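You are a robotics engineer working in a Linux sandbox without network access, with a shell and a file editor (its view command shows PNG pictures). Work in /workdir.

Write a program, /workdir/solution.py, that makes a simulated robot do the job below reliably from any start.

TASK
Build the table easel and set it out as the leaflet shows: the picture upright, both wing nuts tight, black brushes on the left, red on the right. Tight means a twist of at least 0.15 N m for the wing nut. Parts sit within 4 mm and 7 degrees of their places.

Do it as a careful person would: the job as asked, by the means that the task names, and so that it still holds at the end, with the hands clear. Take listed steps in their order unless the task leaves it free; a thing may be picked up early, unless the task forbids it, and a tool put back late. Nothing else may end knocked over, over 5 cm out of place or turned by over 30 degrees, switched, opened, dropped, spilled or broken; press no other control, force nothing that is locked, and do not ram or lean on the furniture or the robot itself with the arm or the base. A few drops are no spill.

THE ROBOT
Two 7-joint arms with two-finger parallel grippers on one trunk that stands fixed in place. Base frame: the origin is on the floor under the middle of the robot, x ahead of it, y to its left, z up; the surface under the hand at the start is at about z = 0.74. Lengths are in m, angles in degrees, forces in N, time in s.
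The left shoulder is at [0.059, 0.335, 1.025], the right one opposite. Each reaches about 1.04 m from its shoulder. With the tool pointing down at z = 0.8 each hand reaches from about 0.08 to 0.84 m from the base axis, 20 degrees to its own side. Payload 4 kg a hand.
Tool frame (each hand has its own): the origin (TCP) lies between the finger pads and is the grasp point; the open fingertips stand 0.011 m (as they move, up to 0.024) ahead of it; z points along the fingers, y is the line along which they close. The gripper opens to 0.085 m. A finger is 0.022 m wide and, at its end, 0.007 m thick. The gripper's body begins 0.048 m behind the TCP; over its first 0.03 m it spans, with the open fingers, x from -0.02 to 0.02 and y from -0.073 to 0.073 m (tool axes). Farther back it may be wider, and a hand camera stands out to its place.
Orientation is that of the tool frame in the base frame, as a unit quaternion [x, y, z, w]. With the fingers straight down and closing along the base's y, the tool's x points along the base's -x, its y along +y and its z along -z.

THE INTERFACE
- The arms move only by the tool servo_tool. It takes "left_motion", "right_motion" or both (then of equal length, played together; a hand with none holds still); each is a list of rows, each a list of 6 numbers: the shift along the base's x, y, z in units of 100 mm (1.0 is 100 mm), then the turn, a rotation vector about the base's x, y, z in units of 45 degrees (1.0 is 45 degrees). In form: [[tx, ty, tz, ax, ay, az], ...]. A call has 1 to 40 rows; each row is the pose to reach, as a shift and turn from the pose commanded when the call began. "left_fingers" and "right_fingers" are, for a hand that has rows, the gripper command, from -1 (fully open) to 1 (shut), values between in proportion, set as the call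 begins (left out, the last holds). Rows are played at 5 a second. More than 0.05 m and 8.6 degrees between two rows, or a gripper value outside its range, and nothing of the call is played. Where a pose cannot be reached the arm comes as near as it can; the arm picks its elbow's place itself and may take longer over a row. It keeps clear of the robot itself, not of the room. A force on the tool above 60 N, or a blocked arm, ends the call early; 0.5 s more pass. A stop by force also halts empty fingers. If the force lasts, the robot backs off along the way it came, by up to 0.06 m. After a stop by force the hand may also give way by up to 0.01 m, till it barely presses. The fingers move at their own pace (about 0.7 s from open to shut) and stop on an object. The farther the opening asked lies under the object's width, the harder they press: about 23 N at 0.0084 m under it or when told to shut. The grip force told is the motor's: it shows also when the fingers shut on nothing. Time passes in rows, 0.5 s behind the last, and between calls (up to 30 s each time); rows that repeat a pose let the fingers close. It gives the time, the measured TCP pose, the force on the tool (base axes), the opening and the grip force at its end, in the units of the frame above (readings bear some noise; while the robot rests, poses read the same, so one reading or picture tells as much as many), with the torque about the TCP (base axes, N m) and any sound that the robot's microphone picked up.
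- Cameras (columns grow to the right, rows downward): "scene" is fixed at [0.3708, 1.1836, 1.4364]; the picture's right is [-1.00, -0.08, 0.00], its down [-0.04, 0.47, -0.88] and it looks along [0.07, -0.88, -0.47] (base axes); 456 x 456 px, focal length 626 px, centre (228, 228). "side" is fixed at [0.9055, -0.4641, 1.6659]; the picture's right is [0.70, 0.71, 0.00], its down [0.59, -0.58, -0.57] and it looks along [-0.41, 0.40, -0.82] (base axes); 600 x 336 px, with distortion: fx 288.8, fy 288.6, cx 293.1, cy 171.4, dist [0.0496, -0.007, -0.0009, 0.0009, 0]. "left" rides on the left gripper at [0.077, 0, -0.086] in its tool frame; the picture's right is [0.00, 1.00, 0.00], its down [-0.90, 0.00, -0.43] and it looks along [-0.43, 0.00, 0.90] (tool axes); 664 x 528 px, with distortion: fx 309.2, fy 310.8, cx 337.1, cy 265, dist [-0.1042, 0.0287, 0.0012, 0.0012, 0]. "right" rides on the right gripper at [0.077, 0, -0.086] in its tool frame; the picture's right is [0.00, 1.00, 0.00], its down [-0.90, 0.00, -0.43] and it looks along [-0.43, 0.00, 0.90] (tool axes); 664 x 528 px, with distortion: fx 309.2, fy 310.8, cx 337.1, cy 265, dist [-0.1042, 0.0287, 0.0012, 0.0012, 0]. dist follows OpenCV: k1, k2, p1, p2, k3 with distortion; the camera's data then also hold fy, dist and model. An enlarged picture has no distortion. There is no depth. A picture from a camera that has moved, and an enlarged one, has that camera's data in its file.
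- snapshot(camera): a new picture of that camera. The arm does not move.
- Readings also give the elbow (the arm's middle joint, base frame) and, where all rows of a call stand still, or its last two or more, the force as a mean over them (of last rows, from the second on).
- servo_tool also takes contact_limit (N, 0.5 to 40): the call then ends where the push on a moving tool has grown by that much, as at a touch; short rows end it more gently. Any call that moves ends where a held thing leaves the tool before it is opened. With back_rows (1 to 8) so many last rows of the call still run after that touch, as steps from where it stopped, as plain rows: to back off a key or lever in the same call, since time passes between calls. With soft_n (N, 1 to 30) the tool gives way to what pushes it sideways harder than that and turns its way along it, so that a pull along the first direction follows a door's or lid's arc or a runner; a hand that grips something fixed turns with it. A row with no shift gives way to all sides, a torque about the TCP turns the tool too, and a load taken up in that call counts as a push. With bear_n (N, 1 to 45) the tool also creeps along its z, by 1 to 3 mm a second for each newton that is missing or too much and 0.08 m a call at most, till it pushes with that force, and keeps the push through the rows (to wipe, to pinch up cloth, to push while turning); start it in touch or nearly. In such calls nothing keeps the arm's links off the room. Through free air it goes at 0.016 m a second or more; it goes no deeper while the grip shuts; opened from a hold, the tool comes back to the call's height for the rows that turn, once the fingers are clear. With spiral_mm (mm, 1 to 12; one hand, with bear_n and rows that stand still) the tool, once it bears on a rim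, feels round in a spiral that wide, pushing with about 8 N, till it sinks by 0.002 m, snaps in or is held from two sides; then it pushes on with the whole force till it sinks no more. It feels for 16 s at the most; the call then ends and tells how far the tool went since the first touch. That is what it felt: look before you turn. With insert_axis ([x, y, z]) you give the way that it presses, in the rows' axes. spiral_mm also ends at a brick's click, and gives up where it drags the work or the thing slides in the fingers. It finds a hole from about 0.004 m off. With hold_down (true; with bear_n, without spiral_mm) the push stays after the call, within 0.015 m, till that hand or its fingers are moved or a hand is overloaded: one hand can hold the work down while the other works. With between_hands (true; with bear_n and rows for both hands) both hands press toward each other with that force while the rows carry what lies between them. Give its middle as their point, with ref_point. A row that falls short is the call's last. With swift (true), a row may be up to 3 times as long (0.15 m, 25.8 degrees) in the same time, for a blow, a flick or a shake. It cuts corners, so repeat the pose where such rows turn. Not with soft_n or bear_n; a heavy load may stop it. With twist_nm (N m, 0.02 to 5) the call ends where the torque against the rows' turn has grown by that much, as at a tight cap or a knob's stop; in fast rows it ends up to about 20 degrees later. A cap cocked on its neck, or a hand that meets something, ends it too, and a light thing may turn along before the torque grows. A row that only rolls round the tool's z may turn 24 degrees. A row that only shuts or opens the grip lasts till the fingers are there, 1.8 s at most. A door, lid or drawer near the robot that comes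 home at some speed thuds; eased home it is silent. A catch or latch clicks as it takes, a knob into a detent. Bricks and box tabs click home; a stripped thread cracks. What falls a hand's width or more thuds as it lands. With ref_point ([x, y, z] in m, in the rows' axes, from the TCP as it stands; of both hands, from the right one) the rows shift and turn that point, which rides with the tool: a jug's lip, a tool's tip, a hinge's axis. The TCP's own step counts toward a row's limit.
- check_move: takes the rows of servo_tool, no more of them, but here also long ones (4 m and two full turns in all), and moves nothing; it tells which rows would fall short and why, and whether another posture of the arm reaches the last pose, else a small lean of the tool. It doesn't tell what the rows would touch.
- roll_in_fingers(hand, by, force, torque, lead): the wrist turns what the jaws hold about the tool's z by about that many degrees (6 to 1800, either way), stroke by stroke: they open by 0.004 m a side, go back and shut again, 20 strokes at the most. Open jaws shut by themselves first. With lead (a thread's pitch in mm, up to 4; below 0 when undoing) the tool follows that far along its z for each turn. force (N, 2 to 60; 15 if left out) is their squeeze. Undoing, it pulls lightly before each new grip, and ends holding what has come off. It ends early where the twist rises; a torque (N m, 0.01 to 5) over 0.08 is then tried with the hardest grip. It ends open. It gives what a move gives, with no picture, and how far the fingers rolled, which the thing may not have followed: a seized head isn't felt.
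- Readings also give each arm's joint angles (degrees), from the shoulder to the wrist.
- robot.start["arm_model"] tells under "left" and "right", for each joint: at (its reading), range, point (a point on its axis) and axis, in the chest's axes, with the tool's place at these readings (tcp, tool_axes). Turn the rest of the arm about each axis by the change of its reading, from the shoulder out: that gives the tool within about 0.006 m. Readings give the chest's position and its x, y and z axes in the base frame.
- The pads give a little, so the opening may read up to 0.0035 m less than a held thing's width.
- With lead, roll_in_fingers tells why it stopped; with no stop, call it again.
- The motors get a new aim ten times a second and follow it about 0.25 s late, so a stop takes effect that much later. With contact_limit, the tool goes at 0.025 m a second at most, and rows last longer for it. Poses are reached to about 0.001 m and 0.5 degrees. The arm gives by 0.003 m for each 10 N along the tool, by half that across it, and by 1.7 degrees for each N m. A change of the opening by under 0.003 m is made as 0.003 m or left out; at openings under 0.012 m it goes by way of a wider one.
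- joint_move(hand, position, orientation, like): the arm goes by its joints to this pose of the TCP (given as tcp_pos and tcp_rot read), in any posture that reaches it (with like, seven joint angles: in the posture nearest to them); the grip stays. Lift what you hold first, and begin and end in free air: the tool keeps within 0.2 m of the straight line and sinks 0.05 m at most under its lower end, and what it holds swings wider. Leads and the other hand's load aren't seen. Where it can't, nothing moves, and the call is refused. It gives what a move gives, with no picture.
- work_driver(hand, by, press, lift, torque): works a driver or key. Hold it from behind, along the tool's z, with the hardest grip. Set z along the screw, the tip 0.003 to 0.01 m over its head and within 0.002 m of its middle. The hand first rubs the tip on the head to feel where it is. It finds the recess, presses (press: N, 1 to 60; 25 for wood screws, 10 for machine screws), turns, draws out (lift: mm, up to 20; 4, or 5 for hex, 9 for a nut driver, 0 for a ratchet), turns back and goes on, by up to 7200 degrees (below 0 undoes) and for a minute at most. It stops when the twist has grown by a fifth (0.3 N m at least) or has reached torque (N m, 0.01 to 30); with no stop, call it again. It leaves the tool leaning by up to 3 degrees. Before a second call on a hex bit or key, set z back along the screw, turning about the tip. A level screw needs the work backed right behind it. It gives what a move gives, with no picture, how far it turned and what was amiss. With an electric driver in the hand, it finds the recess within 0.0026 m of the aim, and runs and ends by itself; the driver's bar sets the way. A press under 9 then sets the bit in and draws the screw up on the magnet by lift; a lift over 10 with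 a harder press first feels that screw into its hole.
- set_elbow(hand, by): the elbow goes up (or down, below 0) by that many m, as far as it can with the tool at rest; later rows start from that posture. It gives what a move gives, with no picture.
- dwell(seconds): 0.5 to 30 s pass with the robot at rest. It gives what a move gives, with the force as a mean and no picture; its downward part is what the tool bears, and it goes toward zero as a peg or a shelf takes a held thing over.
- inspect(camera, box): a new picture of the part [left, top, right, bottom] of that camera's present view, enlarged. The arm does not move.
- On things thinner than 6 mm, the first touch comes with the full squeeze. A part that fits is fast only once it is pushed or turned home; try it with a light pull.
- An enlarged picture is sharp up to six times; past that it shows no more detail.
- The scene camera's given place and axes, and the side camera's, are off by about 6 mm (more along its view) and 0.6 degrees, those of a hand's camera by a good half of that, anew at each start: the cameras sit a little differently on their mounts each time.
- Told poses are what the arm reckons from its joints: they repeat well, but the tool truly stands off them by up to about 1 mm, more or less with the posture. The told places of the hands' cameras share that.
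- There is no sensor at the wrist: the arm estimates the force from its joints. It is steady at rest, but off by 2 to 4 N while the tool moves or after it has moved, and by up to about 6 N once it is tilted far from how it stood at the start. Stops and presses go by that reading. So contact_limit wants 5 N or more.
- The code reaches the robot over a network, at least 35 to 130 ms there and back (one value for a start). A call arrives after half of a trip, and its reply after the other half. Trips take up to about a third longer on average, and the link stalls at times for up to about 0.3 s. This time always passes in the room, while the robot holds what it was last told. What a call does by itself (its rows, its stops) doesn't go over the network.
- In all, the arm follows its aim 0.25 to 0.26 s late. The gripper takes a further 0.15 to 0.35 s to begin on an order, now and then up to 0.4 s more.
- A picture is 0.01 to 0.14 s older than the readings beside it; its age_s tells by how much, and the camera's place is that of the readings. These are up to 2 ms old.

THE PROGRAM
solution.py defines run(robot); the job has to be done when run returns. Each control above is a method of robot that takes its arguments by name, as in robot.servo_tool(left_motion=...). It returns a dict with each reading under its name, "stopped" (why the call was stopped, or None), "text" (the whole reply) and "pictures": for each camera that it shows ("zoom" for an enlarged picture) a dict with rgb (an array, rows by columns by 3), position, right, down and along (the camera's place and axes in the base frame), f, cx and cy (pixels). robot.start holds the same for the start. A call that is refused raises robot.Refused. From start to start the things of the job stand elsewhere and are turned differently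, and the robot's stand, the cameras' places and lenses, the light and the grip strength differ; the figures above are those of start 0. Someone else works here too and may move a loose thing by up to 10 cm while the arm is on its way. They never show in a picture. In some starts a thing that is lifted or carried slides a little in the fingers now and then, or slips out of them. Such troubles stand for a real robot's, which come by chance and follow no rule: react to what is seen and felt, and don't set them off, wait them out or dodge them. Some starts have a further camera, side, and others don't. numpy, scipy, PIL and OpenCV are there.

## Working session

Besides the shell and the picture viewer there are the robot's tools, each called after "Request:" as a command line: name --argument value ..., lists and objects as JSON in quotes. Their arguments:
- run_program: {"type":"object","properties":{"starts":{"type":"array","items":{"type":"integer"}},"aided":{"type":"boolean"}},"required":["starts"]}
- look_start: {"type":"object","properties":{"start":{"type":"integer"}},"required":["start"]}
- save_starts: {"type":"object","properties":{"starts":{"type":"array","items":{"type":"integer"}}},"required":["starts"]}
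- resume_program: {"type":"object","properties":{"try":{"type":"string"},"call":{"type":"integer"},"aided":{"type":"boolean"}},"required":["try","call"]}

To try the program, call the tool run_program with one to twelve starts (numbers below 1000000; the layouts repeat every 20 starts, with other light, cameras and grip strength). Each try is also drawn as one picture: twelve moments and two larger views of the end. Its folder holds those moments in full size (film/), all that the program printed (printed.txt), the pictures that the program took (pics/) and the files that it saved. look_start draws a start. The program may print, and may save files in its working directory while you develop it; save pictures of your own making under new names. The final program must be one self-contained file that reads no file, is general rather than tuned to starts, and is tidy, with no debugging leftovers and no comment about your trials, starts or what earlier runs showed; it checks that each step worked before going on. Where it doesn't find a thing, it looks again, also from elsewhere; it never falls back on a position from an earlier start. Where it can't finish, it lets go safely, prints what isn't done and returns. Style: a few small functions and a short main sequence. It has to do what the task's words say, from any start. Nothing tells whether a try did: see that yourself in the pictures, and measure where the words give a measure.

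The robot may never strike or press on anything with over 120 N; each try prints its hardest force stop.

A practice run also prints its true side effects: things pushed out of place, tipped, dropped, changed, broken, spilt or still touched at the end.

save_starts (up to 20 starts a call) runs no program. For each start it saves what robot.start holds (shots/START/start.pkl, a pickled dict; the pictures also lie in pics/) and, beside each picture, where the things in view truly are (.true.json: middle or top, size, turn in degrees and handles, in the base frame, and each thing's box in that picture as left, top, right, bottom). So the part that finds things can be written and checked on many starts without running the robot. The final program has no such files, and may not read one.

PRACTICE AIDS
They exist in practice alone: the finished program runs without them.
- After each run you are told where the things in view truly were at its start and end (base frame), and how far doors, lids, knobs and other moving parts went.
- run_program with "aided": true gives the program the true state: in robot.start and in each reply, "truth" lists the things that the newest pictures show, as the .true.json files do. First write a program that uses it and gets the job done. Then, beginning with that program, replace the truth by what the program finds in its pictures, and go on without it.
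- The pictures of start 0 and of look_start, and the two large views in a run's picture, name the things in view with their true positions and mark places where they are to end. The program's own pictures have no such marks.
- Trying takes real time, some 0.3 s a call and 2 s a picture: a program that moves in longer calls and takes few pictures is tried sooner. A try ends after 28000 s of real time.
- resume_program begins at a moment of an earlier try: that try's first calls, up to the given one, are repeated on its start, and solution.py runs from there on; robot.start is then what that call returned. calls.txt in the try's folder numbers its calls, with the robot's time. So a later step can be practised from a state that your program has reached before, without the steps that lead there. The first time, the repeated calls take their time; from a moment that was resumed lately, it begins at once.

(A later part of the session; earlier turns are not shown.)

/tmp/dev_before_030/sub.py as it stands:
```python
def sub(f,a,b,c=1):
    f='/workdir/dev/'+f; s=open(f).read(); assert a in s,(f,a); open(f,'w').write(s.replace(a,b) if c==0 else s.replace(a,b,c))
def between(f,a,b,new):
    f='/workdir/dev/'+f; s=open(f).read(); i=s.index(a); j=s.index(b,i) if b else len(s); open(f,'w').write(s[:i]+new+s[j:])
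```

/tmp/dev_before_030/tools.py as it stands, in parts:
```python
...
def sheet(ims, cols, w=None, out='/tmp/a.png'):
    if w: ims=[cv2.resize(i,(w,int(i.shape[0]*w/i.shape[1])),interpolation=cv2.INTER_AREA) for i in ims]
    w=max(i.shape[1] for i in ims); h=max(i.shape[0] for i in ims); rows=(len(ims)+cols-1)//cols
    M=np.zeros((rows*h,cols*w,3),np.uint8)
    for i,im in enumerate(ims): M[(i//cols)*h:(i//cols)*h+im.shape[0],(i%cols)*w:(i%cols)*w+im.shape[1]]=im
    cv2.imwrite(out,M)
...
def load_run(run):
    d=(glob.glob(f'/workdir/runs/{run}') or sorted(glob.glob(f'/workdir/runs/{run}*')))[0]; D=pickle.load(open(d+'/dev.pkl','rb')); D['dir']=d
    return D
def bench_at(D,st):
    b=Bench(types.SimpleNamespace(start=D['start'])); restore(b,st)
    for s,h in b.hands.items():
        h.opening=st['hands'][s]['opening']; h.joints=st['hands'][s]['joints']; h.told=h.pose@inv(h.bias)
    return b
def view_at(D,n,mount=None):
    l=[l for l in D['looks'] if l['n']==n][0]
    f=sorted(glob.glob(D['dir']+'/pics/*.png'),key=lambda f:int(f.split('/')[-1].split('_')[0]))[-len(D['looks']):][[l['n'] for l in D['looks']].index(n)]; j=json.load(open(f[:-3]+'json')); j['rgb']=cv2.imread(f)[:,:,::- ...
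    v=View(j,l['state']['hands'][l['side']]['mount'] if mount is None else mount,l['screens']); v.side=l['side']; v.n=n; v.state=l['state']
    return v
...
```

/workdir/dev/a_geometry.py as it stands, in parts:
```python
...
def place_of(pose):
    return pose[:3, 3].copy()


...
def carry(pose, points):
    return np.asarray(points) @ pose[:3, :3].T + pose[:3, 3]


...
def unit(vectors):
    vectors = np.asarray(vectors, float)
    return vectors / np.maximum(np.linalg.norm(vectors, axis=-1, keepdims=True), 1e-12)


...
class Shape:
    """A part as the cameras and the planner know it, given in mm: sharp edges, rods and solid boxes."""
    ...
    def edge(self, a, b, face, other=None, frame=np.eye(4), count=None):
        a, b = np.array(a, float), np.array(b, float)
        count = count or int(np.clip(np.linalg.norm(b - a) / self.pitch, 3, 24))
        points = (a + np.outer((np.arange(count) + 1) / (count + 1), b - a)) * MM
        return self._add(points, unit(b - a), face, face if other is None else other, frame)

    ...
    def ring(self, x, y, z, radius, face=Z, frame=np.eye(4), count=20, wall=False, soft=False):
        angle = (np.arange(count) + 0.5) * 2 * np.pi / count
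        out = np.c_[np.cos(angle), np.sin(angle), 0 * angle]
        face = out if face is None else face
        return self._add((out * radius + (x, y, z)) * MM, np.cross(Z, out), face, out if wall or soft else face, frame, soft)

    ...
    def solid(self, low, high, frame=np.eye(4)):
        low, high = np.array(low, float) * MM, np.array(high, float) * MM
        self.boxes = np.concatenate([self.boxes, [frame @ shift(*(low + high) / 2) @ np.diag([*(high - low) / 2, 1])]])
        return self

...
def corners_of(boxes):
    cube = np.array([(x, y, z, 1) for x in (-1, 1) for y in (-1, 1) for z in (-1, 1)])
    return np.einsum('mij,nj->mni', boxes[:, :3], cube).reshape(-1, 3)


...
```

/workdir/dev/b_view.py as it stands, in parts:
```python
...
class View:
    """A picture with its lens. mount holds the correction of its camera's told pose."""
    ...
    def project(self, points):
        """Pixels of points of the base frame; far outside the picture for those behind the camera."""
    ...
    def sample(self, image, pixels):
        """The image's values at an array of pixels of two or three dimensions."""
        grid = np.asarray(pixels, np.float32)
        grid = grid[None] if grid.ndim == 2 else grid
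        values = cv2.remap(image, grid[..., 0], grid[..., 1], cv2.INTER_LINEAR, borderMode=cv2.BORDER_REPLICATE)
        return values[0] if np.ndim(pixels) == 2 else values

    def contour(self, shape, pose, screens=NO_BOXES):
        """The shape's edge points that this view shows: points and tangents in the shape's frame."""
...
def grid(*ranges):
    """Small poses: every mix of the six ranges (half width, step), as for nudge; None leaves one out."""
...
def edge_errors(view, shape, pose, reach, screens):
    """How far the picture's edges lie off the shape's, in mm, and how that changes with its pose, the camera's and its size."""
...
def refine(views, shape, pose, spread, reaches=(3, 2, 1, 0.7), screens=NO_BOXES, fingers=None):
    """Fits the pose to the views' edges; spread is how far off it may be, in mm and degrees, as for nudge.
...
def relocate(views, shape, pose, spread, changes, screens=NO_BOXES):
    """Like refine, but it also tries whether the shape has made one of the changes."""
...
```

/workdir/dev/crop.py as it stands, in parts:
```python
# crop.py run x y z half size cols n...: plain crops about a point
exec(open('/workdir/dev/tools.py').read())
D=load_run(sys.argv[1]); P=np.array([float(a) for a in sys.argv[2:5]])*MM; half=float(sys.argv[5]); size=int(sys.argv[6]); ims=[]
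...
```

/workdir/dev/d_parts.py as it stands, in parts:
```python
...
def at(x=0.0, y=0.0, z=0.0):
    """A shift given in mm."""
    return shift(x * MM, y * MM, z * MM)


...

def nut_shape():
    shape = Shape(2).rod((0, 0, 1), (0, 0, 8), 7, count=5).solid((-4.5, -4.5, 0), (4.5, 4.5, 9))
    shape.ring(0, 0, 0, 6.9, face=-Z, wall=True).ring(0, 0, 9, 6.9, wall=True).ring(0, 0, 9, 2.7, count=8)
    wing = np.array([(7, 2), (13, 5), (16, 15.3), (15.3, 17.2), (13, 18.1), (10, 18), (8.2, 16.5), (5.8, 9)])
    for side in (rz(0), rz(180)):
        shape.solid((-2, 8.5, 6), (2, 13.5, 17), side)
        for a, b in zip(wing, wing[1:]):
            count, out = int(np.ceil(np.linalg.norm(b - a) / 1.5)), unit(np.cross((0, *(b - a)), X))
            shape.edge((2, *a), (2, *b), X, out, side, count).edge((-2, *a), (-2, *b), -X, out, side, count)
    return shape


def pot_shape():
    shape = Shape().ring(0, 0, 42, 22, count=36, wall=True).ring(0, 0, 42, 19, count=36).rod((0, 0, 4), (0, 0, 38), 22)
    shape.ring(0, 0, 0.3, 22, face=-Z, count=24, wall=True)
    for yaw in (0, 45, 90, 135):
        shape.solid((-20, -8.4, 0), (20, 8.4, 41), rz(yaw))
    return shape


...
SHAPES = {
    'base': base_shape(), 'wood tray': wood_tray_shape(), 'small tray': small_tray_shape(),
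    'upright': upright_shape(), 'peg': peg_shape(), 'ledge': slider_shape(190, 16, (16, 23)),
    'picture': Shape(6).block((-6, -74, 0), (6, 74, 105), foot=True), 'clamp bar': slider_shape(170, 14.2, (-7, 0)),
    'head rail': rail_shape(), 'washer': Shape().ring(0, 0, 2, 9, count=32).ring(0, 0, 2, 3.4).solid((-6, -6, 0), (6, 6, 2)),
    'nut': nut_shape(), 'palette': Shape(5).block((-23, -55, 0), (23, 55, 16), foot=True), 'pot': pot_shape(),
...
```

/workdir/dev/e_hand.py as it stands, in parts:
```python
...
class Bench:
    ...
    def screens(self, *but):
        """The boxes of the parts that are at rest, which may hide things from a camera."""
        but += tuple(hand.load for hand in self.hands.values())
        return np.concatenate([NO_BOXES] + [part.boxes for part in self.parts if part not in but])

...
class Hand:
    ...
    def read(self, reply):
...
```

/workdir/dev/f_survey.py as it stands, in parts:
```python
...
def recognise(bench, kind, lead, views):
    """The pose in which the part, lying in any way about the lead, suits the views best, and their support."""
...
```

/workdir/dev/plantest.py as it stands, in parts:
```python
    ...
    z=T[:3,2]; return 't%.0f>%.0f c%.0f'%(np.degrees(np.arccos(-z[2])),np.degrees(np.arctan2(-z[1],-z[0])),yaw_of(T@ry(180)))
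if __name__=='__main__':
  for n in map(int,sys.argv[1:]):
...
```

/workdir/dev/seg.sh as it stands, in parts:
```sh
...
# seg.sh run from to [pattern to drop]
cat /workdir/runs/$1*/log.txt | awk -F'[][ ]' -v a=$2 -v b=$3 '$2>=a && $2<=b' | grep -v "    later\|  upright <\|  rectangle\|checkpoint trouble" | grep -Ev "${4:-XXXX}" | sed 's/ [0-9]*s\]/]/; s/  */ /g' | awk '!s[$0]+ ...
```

```bash
cd /workdir; cat > /tmp/n3.py <<'E'
exec(open('/workdir/dev/tools.py').read())
trace=lambda *a:0
data=[(r,n,View(j,m,s),p,scr) for r,n,j,m,s,p,scr in pickle.load(open('/tmp/nutviews.pkl','rb')) if (r[-2:],n) not in (('32',846),('38',515))]
def variant(q):
    R,H,hole,t=q['R'],q['H'],q['hole'],q['t']
    shape = Shape(2).rod((0, 0, 1), (0, 0, H-1), q['Rr'], count=5).solid((-4.5, -4.5, 0), (4.5, 4.5, 9))
    shape.ring(0, 0, 0, q['R0'], face=-Z, wall=True).ring(0, 0, H, R, wall=True).ring(0, 0, H, hole, count=12).ring(0,0,0,q['hole0'],face=-Z,count=12)
    wing = np.array([(q['y%d'%i],q['z%d'%i]) for i in range(8)])
    for side in (rz(0), rz(180)):
        shape.solid((-t, 8.5, 6), (t, 13.5, 17), side)
        for a, b, count in zip(wing, wing[1:],(5,7,2,2,2,2,5)):
            out=unit(np.cross((0,*(b-a)),X))
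            shape.edge((t, *a), (t, *b), X, out, side, count).edge((-t, *a), (-t, *b), -X, out, side, count)
    return shape
q=dict(R=7.1,H=9,hole=3.2,t=1.7,Rr=7.1,R0=7,hole0=3.2)
for i,(y,z) in enumerate([(7, 2), (13, 5), (16, 15.3), (15.3, 17.2), (13, 18.1), (10, 18), (8.2, 16.5), (5.8, 9)]): q['y%d'%i]=y; q['z%d'%i]=z
poses=[d[3] for d in data]
def refit(sh):
    out=[refine([d[2]],sh,p,(2,2,1,4,4,5),(1.5,1,.7),d[4]) for d,p in zip(data,poses)]
    poses[:]=[o[0] for o in out]; s=np.array([o[1] for o in out]); up=np.array([p[2,2]>.9 for p in poses])
    print('standing',s[up].mean().round(3),np.sort(s[up])[:5],'lying',s[~up].mean().round(3),np.sort(s[~up])[:5],flush=True)
def score(sh):
    tot=[]
    for d,p in zip(data,poses):
        e,sl,noise,seen=edge_errors(d[2],sh,p,0.8,d[4]); tot.append(np.mean(seen*np.exp(-0.5*(e/0.25)**2)))
    return np.mean(tot)
if __name__=='__main__':
  refit(SHAPES['nut'])
  for it in range(4):
    refit(variant(q)); best=score(variant(q))
    for k in q:
        st=(0.1 if k[0] in 'RHht' else 0.25)
        for sgn in (1,-1):
            moved_=False
            while 1:
                r={**q,k:q[k]+sgn*st}; s=score(variant(r))
                if s>best+0.0003: q,best,moved_=r,s,True
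                else: break
            if moved_: break
    print(round(best,3),{k:round(v,2) for k,v in q.items()},flush=True)
  refit(variant(q))
E
time python3 /tmp/n3.py
```

```text
standing 0.722 [0.55 0.59 0.64 0.65 0.67] lying 0.897 [0.78 0.79 0.82 0.83 0.84]
standing 0.989 [0.93 0.95 0.98 0.98 0.99] lying 0.933 [0.82 0.9  0.91 0.91 0.91]
0.853 {'R': 7.2, 'H': 9.2, 'hole': 3.3, 't': 1.7, 'Rr': 7.1, 'R0': 7.1, 'hole0': 3.2, 'y0': 7.75, 'z0': 2, 'y1': 13.25, 'z1': 4.75, 'y2': 16, 'z2': 15.05, 'y3': 15.05, 'z3': 17.2, 'y4': 12.75, 'z4': 18.1, 'y5': 9.75, 'z5': 18, 'y6': 8.2, 'z6': 16.5, 'y7': 5.55, 'z7': 8.75}
standing 0.984 [0.93 0.96 0.97 0.98 0.98] lying 0.943 [0.88 0.92 0.92 0.92 0.92]
0.868 {'R': 7.2, 'H': 9.2, 'hole': 3.3, 't': 1.7, 'Rr': 7.1, 'R0': 7.1, 'hole0': 3.2, 'y0': 7.75, 'z0': 2, 'y1': 13.25, 'z1': 4.75, 'y2': 16, 'z2': 15.05, 'y3': 15.05, 'z3': 16.95, 'y4': 12.75, 'z4': 17.85, 'y5': 9.75, 'z5': 18, 'y6': 8.2, 'z6': 16.5, 'y7': 5.55, 'z7': 8.75}
standing 0.986 [0.93 0.96 0.98 0.98 0.98] lying 0.942 [0.87 0.9  0.91 0.92 0.92]
0.876 {'R': 7.2, 'H': 9.2, 'hole': 3.3, 't': 1.7, 'Rr': 7.1, 'R0': 7.1, 'hole0': 3.2, 'y0': 7.75, 'z0': 2, 'y1': 13.25, 'z1': 4.75, 'y2': 16, 'z2': 15.05, 'y3': 15.05, 'z3': 16.95, 'y4': 12.75, 'z4': 17.85, 'y5': 10.0, 'z5': 18, 'y6': 8.2, 'z6': 16.25, 'y7': 5.55, 'z7': 8.75}
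standing 0.986 [0.92 0.97 0.98 0.98 0.98] lying 0.941 [0.87 0.89 0.9  0.9  0.92]
0.88 {'R': 7.2, 'H': 9.2, 'hole': 3.3, 't': 1.7, 'Rr': 7.1, 'R0': 7.1, 'hole0': 3.2, 'y0': 7.75, 'z0': 2, 'y1': 13.25, 'z1': 4.75, 'y2': 16, 'z2': 15.05, 'y3': 15.05, 'z3': 16.95, 'y4': 12.75, 'z4': 17.85, 'y5': 10.0, 'z5': 18, 'y6': 8.2, 'z6': 16.25, 'y7': 5.55, 'z7': 8.75}
standing 0.984 [0.92 0.96 0.96 0.98 0.98] lying 0.94 [0.87 0.9  0.91 0.92 0.92]
real	0m27.447s
user	0m27.523s
sys	0m0.120s
```

```bash
cd /workdir; cat dev/sub.py; cat > /tmp/e.py <<'E'
exec(open('/workdir/dev/sub.py').read())
between('d_parts','def nut_shape():','def pot_shape():','''def nut_shape():
    shape = Shape(2).rod((0, 0, 1), (0, 0, 8), 7.1, count=5).solid((-4.5, -4.5, 0), (4.5, 4.5, 9))
    shape.ring(0, 0, 0, 7.1, face=-Z, wall=True).ring(0, 0, 0, 3.2, face=-Z, count=12)
    shape.ring(0, 0, 9.1, 7.15, wall=True).ring(0, 0, 9.1, 3.25, count=12)
    wing = np.array([(7.7, 2), (13.2, 4.8), (16, 15), (15.1, 17), (12.8, 17.9), (10, 18), (8.2, 16.3), (5.6, 8.8)])
    for side in (rz(0), rz(180)):
        shape.solid((-1.7, 8.5, 6), (1.7, 13.5, 17), side)
        for a, b in zip(wing, wing[1:]):
            count, out = int(np.ceil(np.linalg.norm(b - a) / 1.6)), unit(np.cross((0, *(b - a)), X))
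            shape.edge((1.7, *a), (1.7, *b), X, out, side, count).edge((-1.7, *a), (-1.7, *b), -X, out, side, count)
    return shape


''')
E
python3 /tmp/e.py; grep -n "def nut_shape" -A14 dev/d_parts.py | head -20
cat > /tmp/n4.py <<'E'
exec(open('/workdir/dev/tools.py').read())
import re
last=[]
def trace(*a): last[:]=a
out=[]
for d in sorted(glob.glob('runs/032_start*'))[int(sys.argv[1])::2]:
    log=open(d+'/log.txt').read()
    hits=[(int(m[1]),[float(x) for x in m[2].replace('|',' ').split()],float(m[3]),m[4]) for m in re.finditer(r'\[(\d+) \d+s\] recognise nut <([^>]*)> <[^>]*> ([\d.]+) (\S+)',log)]
    hits=[h for h in hits if h[2]>0.56]
    if not hits: continue
    D=load_run(d.split('/')[1]); L=[l['n'] for l in D['looks']]
    for n,lead,s,col in hits:
        j=L.index(n); vs=[view_at(D,L[j-1]),view_at(D,L[j])]; b=bench_at(D,vs[1].state)
        p,s2=recognise(b,'nut',at(*lead[:3])@rz(lead[5]),vs)
        print(d[-2:],n,'%.2f -> %.2f col %.2f'%(s,last[4],last[5]),np.round(p[:3,3]*1000),'tilt %.0f'%np.degrees(np.arccos(p[2,2])),[len(v.contour(SHAPES['nut'],p,b.screens())[0]) for v in vs],flush=True)
        out.append((d[5:],L[j-1],n,p,last[4]))
pickle.dump(out,open('/tmp/rec%s.pkl'%sys.argv[1],'wb'))
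E
(python3 /tmp/n4.py 0 > /tmp/o0 & python3 /tmp/n4.py 1 > /tmp/o1; wait); cat /tmp/o0 /tmp/o1
```

```text
def sub(f,a,b,c=1):
    f='/workdir/dev/'+f; s=open(f).read(); assert a in s,(f,a); open(f,'w').write(s.replace(a,b) if c==0 else s.replace(a,b,c))
def between(f,a,b,new):
    f='/workdir/dev/'+f; s=open(f).read(); i=s.index(a); j=s.index(b,i) if b else len(s); open(f,'w').write(s[:i]+new+s[j:])
95:def nut_shape():
96-    shape = Shape(2).rod((0, 0, 1), (0, 0, 8), 7, count=5).solid((-4.5, -4.5, 0), (4.5, 4.5, 9))
97-    shape.ring(0, 0, 0, 6.9, face=-Z, wall=True).ring(0, 0, 9, 6.9, wall=True).ring(0, 0, 9, 2.7, count=8)
98-    wing = np.array([(7, 2), (13, 5), (16, 15.3), (15.3, 17.2), (13, 18.1), (10, 18), (8.2, 16.5), (5.8, 9)])
99-    for side in (rz(0), rz(180)):
100-        shape.solid((-2, 8.5, 6), (2, 13.5, 17), side)
101-        for a, b in zip(wing, wing[1:]):
102-            count, out = int(np.ceil(np.linalg.norm(b - a) / 1.5)), unit(np.cross((0, *(b - a)), X))
103-            shape.edge((2, *a), (2, *b), X, out, side, count).edge((-2, *a), (-2, *b), -X, out, side, count)
104-    return shape
105-
106-
107-def pot_shape():
108-    shape = Shape().ring(0, 0, 42, 22, count=36, wall=True).ring(0, 0, 42, 19, count=36).rod((0, 0, 4), (0, 0, 38), 22)
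109-    shape.ring(0, 0, 0.3, 22, face=-Z, count=24, wall=True)
42 507 0.75 -> 0.75 col 0.24 [ 476. -349.  746.] tilt 3 [132, 100]
42 718 0.89 -> 0.89 col 0.47 [ 418. -541.  748.] tilt 92 [132, 86]
42 752 0.71 -> 0.73 col 0.37 [ 505. -388.  746.] tilt 1 [130, 120]
42 763 0.77 -> 0.77 col 0.21 [ 504. -388.  744.] tilt 5 [102, 80]
42 868 0.61 -> 0.61 col 0.12 [ 897. -407.  748.] tilt 90 [117, 102]
42 900 0.58 -> 0.58 col 0.21 [ 901. -455.  748.] tilt 93 [126, 103]
42 918 0.66 -> 0.66 col 0.03 [ 895. -218.  739.] tilt 2 [133, 124]
42 931 0.65 -> 0.65 col 0.16 [ 897. -420.  736.] tilt 4 [118, 128]
42 954 0.56 -> 0.57 col 0.23 [ 901. -421.  747.] tilt 81 [109, 122]
42 973 0.58 -> 0.58 col 0.15 [ 894. -443.  747.] tilt 94 [111, 106]
42 1006 0.59 -> 0.59 col 0.18 [ 902. -456.  749.] tilt 99 [126, 104]
42 1053 0.61 -> 0.61 col 0.10 [ 897. -409.  749.] tilt 95 [115, 103]
42 1164 0.74 -> 0.74 col 0.28 [ 686. -165.  762.] tilt 84 [8, 10]
55 507 0.78 -> 0.78 col 0.25 [ 198. -324.  747.] tilt 93 [102, 130]
55 572 0.60 -> 0.60 col 0.20 [ 665. -320.  753.] tilt 128 [121, 113]
55 577 0.58 -> 0.58 col 0.03 [ 686. -217.  739.] tilt 6 [129, 119]
55 604 0.85 -> 0.85 col 0.00 [ 531. -105.  750.] tilt 125 [114, 0]
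55 609 0.65 -> 0.65 col 0.14 [ 677. -311.  738.] tilt 1 [133, 118]
55 624 0.61 -> 0.61 col 0.03 [ 713. -114.  742.] tilt 5 [132, 85]
55 645 0.63 -> 0.63 col 0.17 [ 677. -310.  739.] tilt 2 [132, 122]
55 673 0.71 -> 0.71 col 0.15 [ 678. -308.  739.] tilt 10 [116, 129]
55 693 0.64 -> 0.64 col 0.18 [ 678. -309.  738.] tilt 7 [131, 121]
55 711 0.66 -> 0.66 col 0.16 [ 679. -305.  739.] tilt 14 [132, 121]
55 719 0.63 -> 0.65 col 0.15 [ 677. -306.  741.] tilt 9 [130, 121]
55 737 0.86 -> 0.86 col 0.00 [ 531. -105.  751.] tilt 125 [114, 0]
55 747 0.69 -> 0.69 col 0.16 [ 678. -305.  741.] tilt 8 [133, 102]
55 775 0.66 -> 0.63 col 0.15 [ 678. -305.  740.] tilt 6 [130, 125]
55 783 0.66 -> 0.65 col 0.13 [ 678. -305.  741.] tilt 11 [133, 99]
55 791 0.66 -> 0.68 col 0.26 [ 671. -319.  742.] tilt 12 [98, 131]
55 799 0.68 -> 0.69 col 0.13 [ 678. -304.  741.] tilt 12 [132, 102]
55 807 0.67 -> 0.66 col 0.27 [ 672. -315.  743.] tilt 8 [98, 133]
55 815 0.73 -> 0.71 col 0.20 [ 677. -309.  740.] tilt 10 [118, 130]
55 846 0.90 -> 0.89 col 0.00 [ 531. -105.  751.] tilt 125 [115, 0]
55 851 0.66 -> 0.66 col 0.14 [ 679. -304.  741.] tilt 12 [132, 103]
55 867 0.65 -> 0.65 col 0.14 [ 644. -422.  741.] tilt 7 [98, 47]
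55 875 0.59 -> 0.58 col 0.16 [ 675. -319.  746.] tilt 95 [112, 106]
55 893 0.78 -> 0.78 col 0.26 [ 339. -466.  746.] tilt 85 [126, 123]
55 928 0.87 -> 0.86 col 0.25 [ 570. -162.  747.] tilt 93 [130, 121]
45 509 0.90 -> 0.90 col 0.14 [ 336. -288.  754.] tilt 94 [112, 121]
45 753 0.87 -> 0.87 col 0.20 [ 268. -223.  748.] tilt 88 [124, 109]
45 791 0.63 -> 0.63 col 0.19 [ 347. -228.  748.] tilt 5 [98, 132]
45 809 0.73 -> 0.73 col 0.21 [ 346. -228.  747.] tilt 3 [133, 127]
45 859 0.73 -> 0.73 col 0.18 [ 347. -279.  746.] tilt 1 [128, 121]
45 884 0.68 -> 0.68 col 0.17 [ 706. -269.  737.] tilt 11 [101, 120]
49 481 0.88 -> 0.88 col 0.12 [ 589. -392.  753.] tilt 92 [129, 106]
49 752 0.88 -> 0.88 col 0.28 [ 470. -307.  752.] tilt 96 [125, 101]
49 782 0.77 -> 0.77 col 0.07 [ 451. -292.  755.] tilt 122 [117, 120]
49 787 0.61 -> 0.61 col 0.20 [ 861. -308.  748.] tilt 97 [117, 103]
49 800 0.57 -> 0.57 col 0.02 [ 864. -117.  750.] tilt 97 [118, 112]
49 818 0.75 -> 0.75 col 0.08 [ 452. -292.  758.] tilt 125 [121, 119]
49 846 0.63 -> 0.63 col 0.18 [ 861. -321.  750.] tilt 93 [104, 108]
49 878 0.67 -> 0.67 col 0.03 [ 863. -124.  752.] tilt 125 [113, 113]
49 986 0.65 -> 0.65 col 0.18 [ 867. -325.  741.] tilt 10 [133, 98]
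49 1007 0.65 -> 0.65 col 0.18 [ 861. -322.  750.] tilt 92 [104, 108]
49 1041 0.58 -> 0.58 col 0.24 [ 860. -334.  753.] tilt 127 [107, 113]
49 1075 0.60 -> 0.60 col 0.17 [ 853. -318.  742.] tilt 9 [131, 32]
49 1088 0.85 -> 0.85 col 0.09 [ 452. -292.  758.] tilt 124 [120, 119]
49 1114 0.89 -> 0.89 col 0.17 [ 478. -218.  754.] tilt 92 [130, 115]
49 1153 0.81 -> 0.81 col 0.10 [ 470. -242.  758.] tilt 125 [114, 121]
49 1182 0.88 -> 0.87 col 0.19 [ 472. -220.  754.] tilt 94 [109, 125]
49 1222 0.69 -> 0.69 col 0.30 [ 452. -230.  747.] tilt 3 [129, 131]
54 747 0.87 -> 0.87 col 0.18 [ 323. -117.  754.] tilt 96 [131, 114]
54 1054 0.90 -> 0.89 col 0.32 [ 347. -352.  748.] tilt 95 [131, 106]Traceback (most recent call last):
  File "/tmp/e.py", line 2, in <module>
    between('d_parts','def nut_shape():','def pot_shape():','''def nut_shape():
    ~~~~~~~^^^^^^^^^^^^^^^^^^^^^^^^^^^^^^^^^^^^^^^^^^^^^^^^^^^^^^^^^^^^^^^^^^^^
        shape = Shape(2).rod((0, 0, 1), (0, 0, 8), 7.1, count=5).solid((-4.5, -4.5, 0), (4.5, 4.5, 9))
        ^^^^^^^^^^^^^^^^^^^^^^^^^^^^^^^^^^^^^^^^^^^^^^^^^^^^^^^^^^^^^^^^^^^^^^^^^^^^^^^^^^^^^^^^^^^^^^
    ...<10 lines>...
    
    
    ''')
    ^^^^
  File "<string>", line 4, in between
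FileNotFoundError: [Errno 2] No such file or directory: '/workdir/dev/d_parts'
```

```bash
cd /workdir; sed -i "s/'d_parts'/'d_parts.py'/" /tmp/e.py; python3 /tmp/e.py; (python3 /tmp/n4.py 0 > /tmp/o0 & python3 /tmp/n4.py 1 > /tmp/o1; wait); cat /tmp/o0 /tmp/o1 | sort -k5 -n -r | head -44
```

```text
45 859 0.73 -> 0.99 col 0.16 [ 347. -279.  746.] tilt 0 [122, 114]
49 1222 0.69 -> 0.98 col 0.30 [ 452. -230.  747.] tilt 4 [121, 122]
42 763 0.77 -> 0.98 col 0.17 [ 505. -388.  745.] tilt 0 [94, 98]
55 846 0.90 -> 0.97 col 0.00 [ 531. -105.  751.] tilt 123 [115, 0]
42 507 0.75 -> 0.97 col 0.23 [ 476. -349.  746.] tilt 1 [124, 99]
55 737 0.86 -> 0.95 col 0.00 [ 531. -105.  751.] tilt 123 [115, 0]
55 604 0.85 -> 0.95 col 0.00 [ 531. -105.  751.] tilt 123 [115, 0]
49 752 0.88 -> 0.95 col 0.29 [ 470. -308.  752.] tilt 90 [114, 92]
42 752 0.71 -> 0.95 col 0.33 [ 505. -388.  745.] tilt 0 [121, 121]
55 928 0.87 -> 0.94 col 0.22 [ 570. -163.  747.] tilt 90 [122, 112]
45 753 0.87 -> 0.94 col 0.18 [ 269. -223.  747.] tilt 85 [115, 96]
45 809 0.73 -> 0.93 col 0.21 [ 346. -228.  746.] tilt 1 [125, 120]
49 1088 0.85 -> 0.92 col 0.09 [ 452. -292.  758.] tilt 123 [121, 119]
54 1054 0.90 -> 0.91 col 0.31 [ 347. -352.  748.] tilt 90 [118, 108]
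49 1182 0.88 -> 0.91 col 0.20 [ 472. -221.  754.] tilt 90 [94, 118]
54 747 0.87 -> 0.90 col 0.16 [ 322. -117.  753.] tilt 91 [123, 88]
49 481 0.88 -> 0.90 col 0.11 [ 590. -392.  753.] tilt 92 [121, 95]
49 1114 0.89 -> 0.90 col 0.17 [ 478. -218.  754.] tilt 90 [122, 117]
49 1153 0.81 -> 0.89 col 0.11 [ 470. -242.  757.] tilt 123 [115, 114]
45 509 0.90 -> 0.89 col 0.13 [ 336. -288.  754.] tilt 91 [113, 117]
42 718 0.89 -> 0.89 col 0.50 [ 418. -540.  748.] tilt 96 [122, 76]
55 893 0.78 -> 0.82 col 0.27 [ 339. -466.  746.] tilt 83 [117, 119]
49 782 0.77 -> 0.80 col 0.07 [ 451. -292.  756.] tilt 124 [115, 121]
49 818 0.75 -> 0.77 col 0.09 [ 452. -292.  757.] tilt 123 [121, 119]
55 507 0.78 -> 0.75 col 0.23 [ 198. -324.  747.] tilt 92 [92, 122]
45 791 0.63 -> 0.75 col 0.23 [ 347. -228.  748.] tilt 5 [120, 125]
55 645 0.63 -> 0.70 col 0.16 [ 677. -308.  740.] tilt 5 [125, 95]
55 609 0.65 -> 0.68 col 0.15 [ 676. -311.  738.] tilt 5 [124, 100]
55 851 0.66 -> 0.67 col 0.15 [ 677. -304.  741.] tilt 12 [124, 98]
55 815 0.73 -> 0.67 col 0.19 [ 677. -307.  739.] tilt 5 [118, 101]
55 711 0.66 -> 0.67 col 0.15 [ 678. -305.  740.] tilt 4 [125, 94]
45 884 0.68 -> 0.66 col 0.17 [ 706. -269.  737.] tilt 12 [94, 121]
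55 673 0.71 -> 0.65 col 0.14 [ 677. -306.  740.] tilt 3 [125, 94]
55 799 0.68 -> 0.64 col 0.17 [ 676. -306.  741.] tilt 4 [125, 94]
55 783 0.66 -> 0.64 col 0.18 [ 676. -308.  741.] tilt 4 [124, 84]
55 747 0.69 -> 0.64 col 0.18 [ 675. -315.  740.] tilt 5 [124, 120]
55 693 0.64 -> 0.63 col 0.17 [ 679. -307.  739.] tilt 5 [125, 120]
49 846 0.63 -> 0.63 col 0.17 [ 862. -321.  750.] tilt 93 [93, 97]
49 986 0.65 -> 0.62 col 0.20 [ 862. -341.  748.] tilt 90 [116, 98]
49 878 0.67 -> 0.62 col 0.03 [ 864. -124.  751.] tilt 120 [114, 113]
49 787 0.61 -> 0.62 col 0.20 [ 866. -297.  749.] tilt 94 [97, 60]
42 918 0.66 -> 0.62 col 0.04 [ 895. -217.  740.] tilt 1 [124, 116]
42 868 0.61 -> 0.62 col 0.16 [ 900. -419.  748.] tilt 86 [97, 111]
55 807 0.67 -> 0.61 col 0.16 [ 677. -316.  739.] tilt 4 [94, 125]
```

```bash
cd /workdir; cat > /tmp/n5.py <<'E'
exec(open('/workdir/dev/tools.py').read())
trace=lambda *a:0
R=pickle.load(open('/tmp/rec0.pkl','rb'))+pickle.load(open('/tmp/rec1.pkl','rb')); R.sort(key=lambda r:-r[4]); RUNS={}
def stands_out(v,sh,p,scr):
    px=v.project(carry(p,v.contour(sh,p,scr)[0]))
    if len(px)<20: return np.nan,np.nan
    al=v.project(carry(p,sh.edges[:,0]))
    hull=cv2.convexHull(al.astype(np.float32))[:,0]; c=al.mean(0)
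    ring=np.concatenate([np.linspace(a,b,4,endpoint=False) for a,b in zip(hull,np.roll(hull,1,0))]); ring=c+(ring-c)*1.2
    ins=v.project(carry(p,np.array([(0,0,z) for z in (2,4.5,7)]+[(0,s*y,z) for s in(-1,1) for y,z in ((5,4),(9,6),(11,9),(12,12),(12,15))]+[(s*5,0,4) for s in (-1,1)])*MM))
    f=lambda q:-np.diff(np.log((v.sample(v.rgb,q)+4.)/v.grey))
    a,b=f(ins),f(ring); m=np.median(a,0)
    return m.sum(), np.mean(np.linalg.norm(b-m,axis=1)>0.2)
for run,a,n,p,s in R[18:44]:
    D=RUNS.get(run) or load_run(run); RUNS[run]=D
    vs=[view_at(D,a),view_at(D,n)]; b=bench_at(D,vs[1].state); sh=SHAPES['nut']; scr=b.screens()
    p2,s2=refine(vs,sh,p,np.repeat((3,10),3),(2,1.5,1,.7),scr)
    each=[refine([v],sh,p2,np.repeat((1,3),3),(1.5,1,.7),scr)[1] for v in vs]
    print(run[-2:],n,'%.2f %.2f'%(s,s2),np.array(each),np.array([stands_out(v,sh,p2,scr) for v in vs]).ravel())
E
python3 /tmp/n5.py
```

```text
42 718 0.89 0.87 [0.89 0.89] [0.73 1.   0.73 1.  ]
49 1153 0.89 0.88 [0.89 0.96] [1.06 1.   1.1  1.  ]
45 509 0.89 0.89 [0.89 0.94] [0.99 1.   0.97 1.  ]
55 893 0.82 0.83 [0.91 0.91] [1.01 1.   1.   1.  ]
49 782 0.80 0.75 [0.92 0.96] [1.1  1.   1.17 1.  ]
49 818 0.77 0.79 [0.95 0.94] [1.21 1.   1.08 1.  ]
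55 507 0.75 0.74 [0.86 0.9 ] [0.91 1.   0.23 1.  ]
45 791 0.75 0.90 [0.96 0.95] [0.88 1.   0.85 1.  ]
55 645 0.70 0.65 [0.55 0.77] [0.12 0.76 0.73 0.66]
55 609 0.68 0.69 [0.59 0.83] [0.12 0.65 0.71 0.72]
55 711 0.67 0.67 [0.6  0.72] [0.07 0.65 0.52 0.65]
55 815 0.67 0.63 [0.57 0.76] [0.1  0.57 0.69 0.55]
55 851 0.67 0.67 [0.57 0.79] [0.11 0.6  0.68 0.37]
45 884 0.66 0.64 [0.6  0.76] [0.73 0.85 0.64 0.39]
55 673 0.65 0.67 [0.59 0.76] [0.11 0.67 0.75 0.48]
55 783 0.64 0.63 [0.58 0.72] [0.07 0.66 0.69 0.57]
55 799 0.64 0.68 [0.55 0.81] [0.1  0.68 0.68 0.48]
55 747 0.64 0.63 [0.61 0.69] [0.52 0.58 0.73 0.67]
49 846 0.63 0.65 [0.77 0.57] [0.61 0.57 0.7  0.5 ]
55 693 0.63 0.63 [0.63 0.61] [0.1  0.58 0.71 0.59]
49 986 0.62 0.60 [0.67 0.53] [-0.44  1.    0.6   0.57]
42 868 0.62 0.58 [0.63 0.63] [0.64 0.47 0.24 0.53]
42 918 0.62 0.60 [0.65 0.54] [0.15 0.01 0.33 0.28]
49 787 0.62 0.62 [0.6  0.56] [0.46 0.85 0.11 0.31]
49 878 0.62 0.61 [0.61 0.65] [0.25 0.   0.29 0.06]
55 791 0.61 0.61 [0.77 0.53] [0.66 0.84 0.34 0.72]
```

```bash
cd /workdir; cat > /tmp/st.py <<'E'
import re,glob,sys,numpy as np,collections
S=collections.defaultdict(list)
for d in glob.glob('/workdir/runs/%s*'%sys.argv[1]):
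    for l in open(d+'/log.txt'):
        m=re.match(r'\[\d+ \d+s\] +(group|held|seated2|seated|packed) ([a-z ]+?) (1 inf )?<[^>]*> ([\d.]+)$',l.strip())
        if m: S[m[2],m[1]].append(float(m[4]))
for k in sorted(S): print(k,len(S[k]),np.percentile(S[k],[0,10,50,90]).round(2))
E
python3 /tmp/st.py 032; grep -h "recognise pot\|recognise clamp\|recognise peg\|recognise washer" runs/032*/log.txt | sed 's/ [0-9]*s\]/]/; s/<[^>]*> </</; s/\[[0-9. ]*\]$//' | cut -c1-90 | awk '$(NF-1)>0.5' | head -30
```

```text
('base', 'group') 21 [0.62 0.64 0.78 0.92]
('brush', 'group') 12 [0.89 0.9  0.95 1.  ]
('brush', 'held') 60 [0.8  0.9  0.95 0.99]
('brush', 'packed') 40 [0.45 0.48 0.7  0.94]
('brush', 'seated') 24 [0.15 0.69 0.88 0.96]
('brush', 'seated2') 6 [0.67 0.71 0.79 0.84]
('clamp bar', 'group') 20 [0.95 0.96 0.99 1.  ]
('clamp bar', 'held') 46 [0.76 0.85 0.91 0.97]
('clamp bar', 'packed') 10 [0.07 0.08 0.62 0.85]
('clamp bar', 'seated') 5 [0.83 0.84 0.89 0.94]
('head rail', 'group') 6 [1. 1. 1. 1.]
('head rail', 'held') 44 [0.77 0.81 0.93 1.  ]
('head rail', 'packed') 10 [0.18 0.39 0.63 0.94]
('head rail', 'seated') 5 [0.89 0.9  0.91 0.95]
('ledge', 'group') 21 [0.82 0.84 0.86 0.98]
('ledge', 'held') 42 [0.85 0.9  0.94 0.98]
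('ledge', 'packed') 10 [0.33 0.54 0.78 0.87]
('ledge', 'seated') 6 [0.6  0.69 0.87 0.91]
('ledge', 'seated2') 2 [0.82 0.83 0.86 0.9 ]
('nut', 'group') 67 [0.   0.2  0.71 1.  ]
('nut', 'held') 58 [0.36 0.58 0.79 0.9 ]
('nut', 'seated2') 1 [0.16 0.16 0.16 0.16]
('palette', 'group') 3 [0.97 0.97 0.97 0.98]
('palette', 'held') 13 [0.85 0.87 0.92 0.97]
('palette', 'packed') 10 [0.37 0.39 0.46 0.86]
('palette', 'seated') 6 [0.7  0.72 0.94 1.  ]
('palette', 'seated2') 2 [0.99 0.99 1.   1.  ]
('peg', 'group') 46 [0.61 0.76 0.82 0.99]
('peg', 'held') 74 [0.62 0.72 0.81 0.95]
('peg', 'packed') 20 [0.67 0.74 0.8  0.87]
('peg', 'seated') 16 [0.75 0.8  0.87 0.94]
('peg', 'seated2') 4 [0.23 0.29 0.68 0.94]
('picture', 'group') 6 [0.96 0.96 0.99 1.  ]
('picture', 'held') 24 [0.88 0.91 0.96 0.98]
('picture', 'packed') 10 [0.24 0.79 0.92 0.95]
('picture', 'seated') 6 [0.54 0.74 0.96 0.98]
('picture', 'seated2') 4 [0.91 0.91 0.92 0.96]
('pot', 'group') 6 [0.94 0.94 0.96 1.  ]
('pot', 'held') 24 [0.76 0.77 0.87 0.93]
('pot', 'seated') 12 [0.   0.46 0.83 0.97]
('pot', 'seated2') 5 [0.81 0.86 0.95 0.98]
('upright', 'group') 30 [0.   0.53 0.91 1.  ]
('upright', 'held') 93 [0.84 0.91 0.96 0.99]
('upright', 'packed') 20 [0.09 0.59 0.77 0.89]
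('upright', 'seated') 18 [0.85 0.87 0.93 0.98]
('washer', 'group') 10 [1. 1. 1. 1.]
('washer', 'held') 30 [0.79 0.87 0.92 0.98]
('washer', 'packed') 20 [0.44 0.58 0.91 1.  ]
('washer', 'seated') 10 [0.88 0.92 0.96 1.  ]
[364] recognise clamp bar <734.1 117.6 744.1|-12.3 3.7 146.8> 0.875 0.668 
[1139] recognise pot <627.8 -307.8 741.8|-0.2 -0.4 -0.0> 0.965 0.66 
[1183] recognise pot <476.8 -544.7 741.5|-0.2 0.0 45.0> 0.965 0.642 
[290] recognise peg <516.4 -51.5 768.1|-0.2 0.1 106.7> 0.955 0.235 
[424] recognise peg <419.2 -17.7 775.6|118.1 6.3 130.2> 0.522 0.557 
[453] recognise peg <763.5 -117.9 746.1|0.0 0.0 -104.4> 0.622 0.211 
[556] recognise peg <768.9 -362.0 756.2|81.5 -59.4 77.9> 0.619 0.381 
[589] recognise peg <762.5 -127.5 747.1|-0.3 0.4 75.1> 0.579 0.215 
[608] recognise peg <619.5 297.5 747.2|1.2 -1.2 92.8> 0.512 0.489 
[650] recognise peg <757.8 -422.8 743.9|-4.4 4.5 89.0> 0.56 0.248 
[669] recognise peg <761.2 -133.5 754.7|-121.8 3.6 -129.3> 0.534 0.202 
[674] recognise peg <762.6 -330.2 745.6|-0.7 -0.7 -88.8> 0.605 0.296 
[679] recognise peg <761.7 -248.4 757.2|47.7 -83.5 46.3> 0.556 0.305 
[698] recognise peg <751.7 -474.7 758.0|97.0 -41.9 78.3> 0.556 0.246 
[703] recognise peg <780.1 -390.3 758.3|100.1 -43.6 102.6> 0.524 0.676 
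[708] recognise peg <758.1 -452.0 746.9|7.5 -7.5 91.8> 0.56 0.198 
[768] recognise peg <578.4 429.0 736.8|0.0 -4.2 -0.9> 0.53 0.36 
[773] recognise peg <571.6 430.0 749.1|0.0 7.6 0.7> 0.515 0.403 
[852] recognise peg <763.1 -122.7 758.7|78.4 -55.2 79.1> 0.699 0.229 
[865] recognise peg <767.1 -117.2 748.2|-9.3 -9.3 -95.4> 0.744 0.189 
[878] recognise peg <764.5 -128.1 756.2|120.5 -18.8 120.4> 0.828 0.228 
[900] recognise peg <766.8 -115.4 748.1|2.8 2.8 -93.3> 0.705 0.16 
[908] recognise peg <763.1 -127.0 750.5|1.4 -1.4 89.1> 0.709 0.288 
[928] recognise peg <765.7 -107.3 757.1|91.2 -51.6 89.9> 0.667 0.163 
[1515] recognise pot <440.2 -79.7 740.1|-0.4 -0.1 75.0> 0.985 0.456 
[1563] recognise pot <655.8 -496.8 741.0|-0.6 0.7 120.0> 0.94 0.707 
[1367] recognise pot <556.9 -353.2 739.7|-0.2 0.1 15.0> 0.965 0.714 
[1410] recognise pot <296.7 46.9 740.6|-0.1 0.3 105.0> 0.994 0.587 
[359] recognise clamp bar <925.8 294.3 742.4|-1.2 8.9 15.6> 0.971 0.611 
```

```bash
cd /workdir; cat > /tmp/p2.py <<'E'
exec(open('/workdir/dev/tools.py').read())
trace=lambda *a:0
import re
kind=sys.argv[1]; data=[]
for d in sorted(glob.glob('runs/032_start*')):
    log=open(d+'/log.txt').read()
    hits=[(int(m[1]),m[2],float(m[3])) for m in re.finditer(r'\[(\d+) \d+s\] +(group|held|seated) %s (?:1 inf )?<[^>]*> ([\d.]+)'%kind,log)]
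    if not hits: continue
    D=load_run(d.split('/')[1]); L=[l['n'] for l in D['looks']]; cnt={}
    for n,how,s in hits:
        cnt[how]=cnt.get(how,0)+1
        if s<0.6 or n not in L or cnt[how]>3: continue
        v=view_at(D,n); b=bench_at(D,v.state); ns=b.all(kind)
        if how=='held': p=b.hands[v.side].load
        else: p=min([p for p in ns if (p.seat is None)==(how=='group')] or ns,key=lambda p:np.linalg.norm(p.middle-place_of(b.hands[v.side].pose)))
        pose,s2=relocate([v],p.shape,p.pose,np.full(6,1.5),grid((5,1),(5,1),(2,2)),b.screens(p))
        if s2<0.6: continue
        v.state=None; data.append((d[5:]+how,n,v,pose,b.screens(p)))
print(len(data))
pickle.dump([(r,n,dict(rgb=v.rgb,f=v.focal[0],fy=v.focal[1],cx=v.centre[0]+.5,cy=v.centre[1]+.5,dist=v.dist,position=v.told[:3,3],right=v.told[:3,0],down=v.told[:3,1],along=v.told[:3,2]),v.mount,v.screens,p,s) for r,n,v,p,s in data],open('/tmp/%sviews.pkl'%kind.replace(' ',''),'wb'))
ims=[]
for r,n,v,pose,scr in data[::max(1,len(data)//8)][:8]:
    sh=SHAPES[kind]; size=300; half=float(sys.argv[2]); P=corners_of(pose@sh.boxes).mean(0); c=v.project(P[None])[0]; k=size/(2*half*MM*v.focal[0]/np.linalg.norm(P-place_of(v.pose)))
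    im=cv2.warpAffine(np.ascontiguousarray(v.rgb[:,:,::-1]),np.array([[k,0,size/2-c[0]*k],[0,k,size/2-c[1]*k]]),(size,size),flags=cv2.INTER_CUBIC)
    pts,t=v.contour(sh,pose,scr); e,sl,noise,seen=edge_errors(v,sh,pose,0.7,scr); ok=seen&(abs(e)<0.25+1.5*noise)
    for (u,w),o in zip((v.project(carry(pose,pts))-c)*k+size/2,ok): cv2.circle(im,(int(u*16),int(w*16)),24,(0,255,0) if o else (255,0,255),-1,cv2.LINE_AA,4)
    cv2.putText(im,'%s %d %.2f'%(r[9:],n,ok.mean()),(4,14),0,.5,(0,255,255),1); ims.append(im)
sheet(ims,4)
E
python3 /tmp/p2.py peg 24
```

```text
63
```

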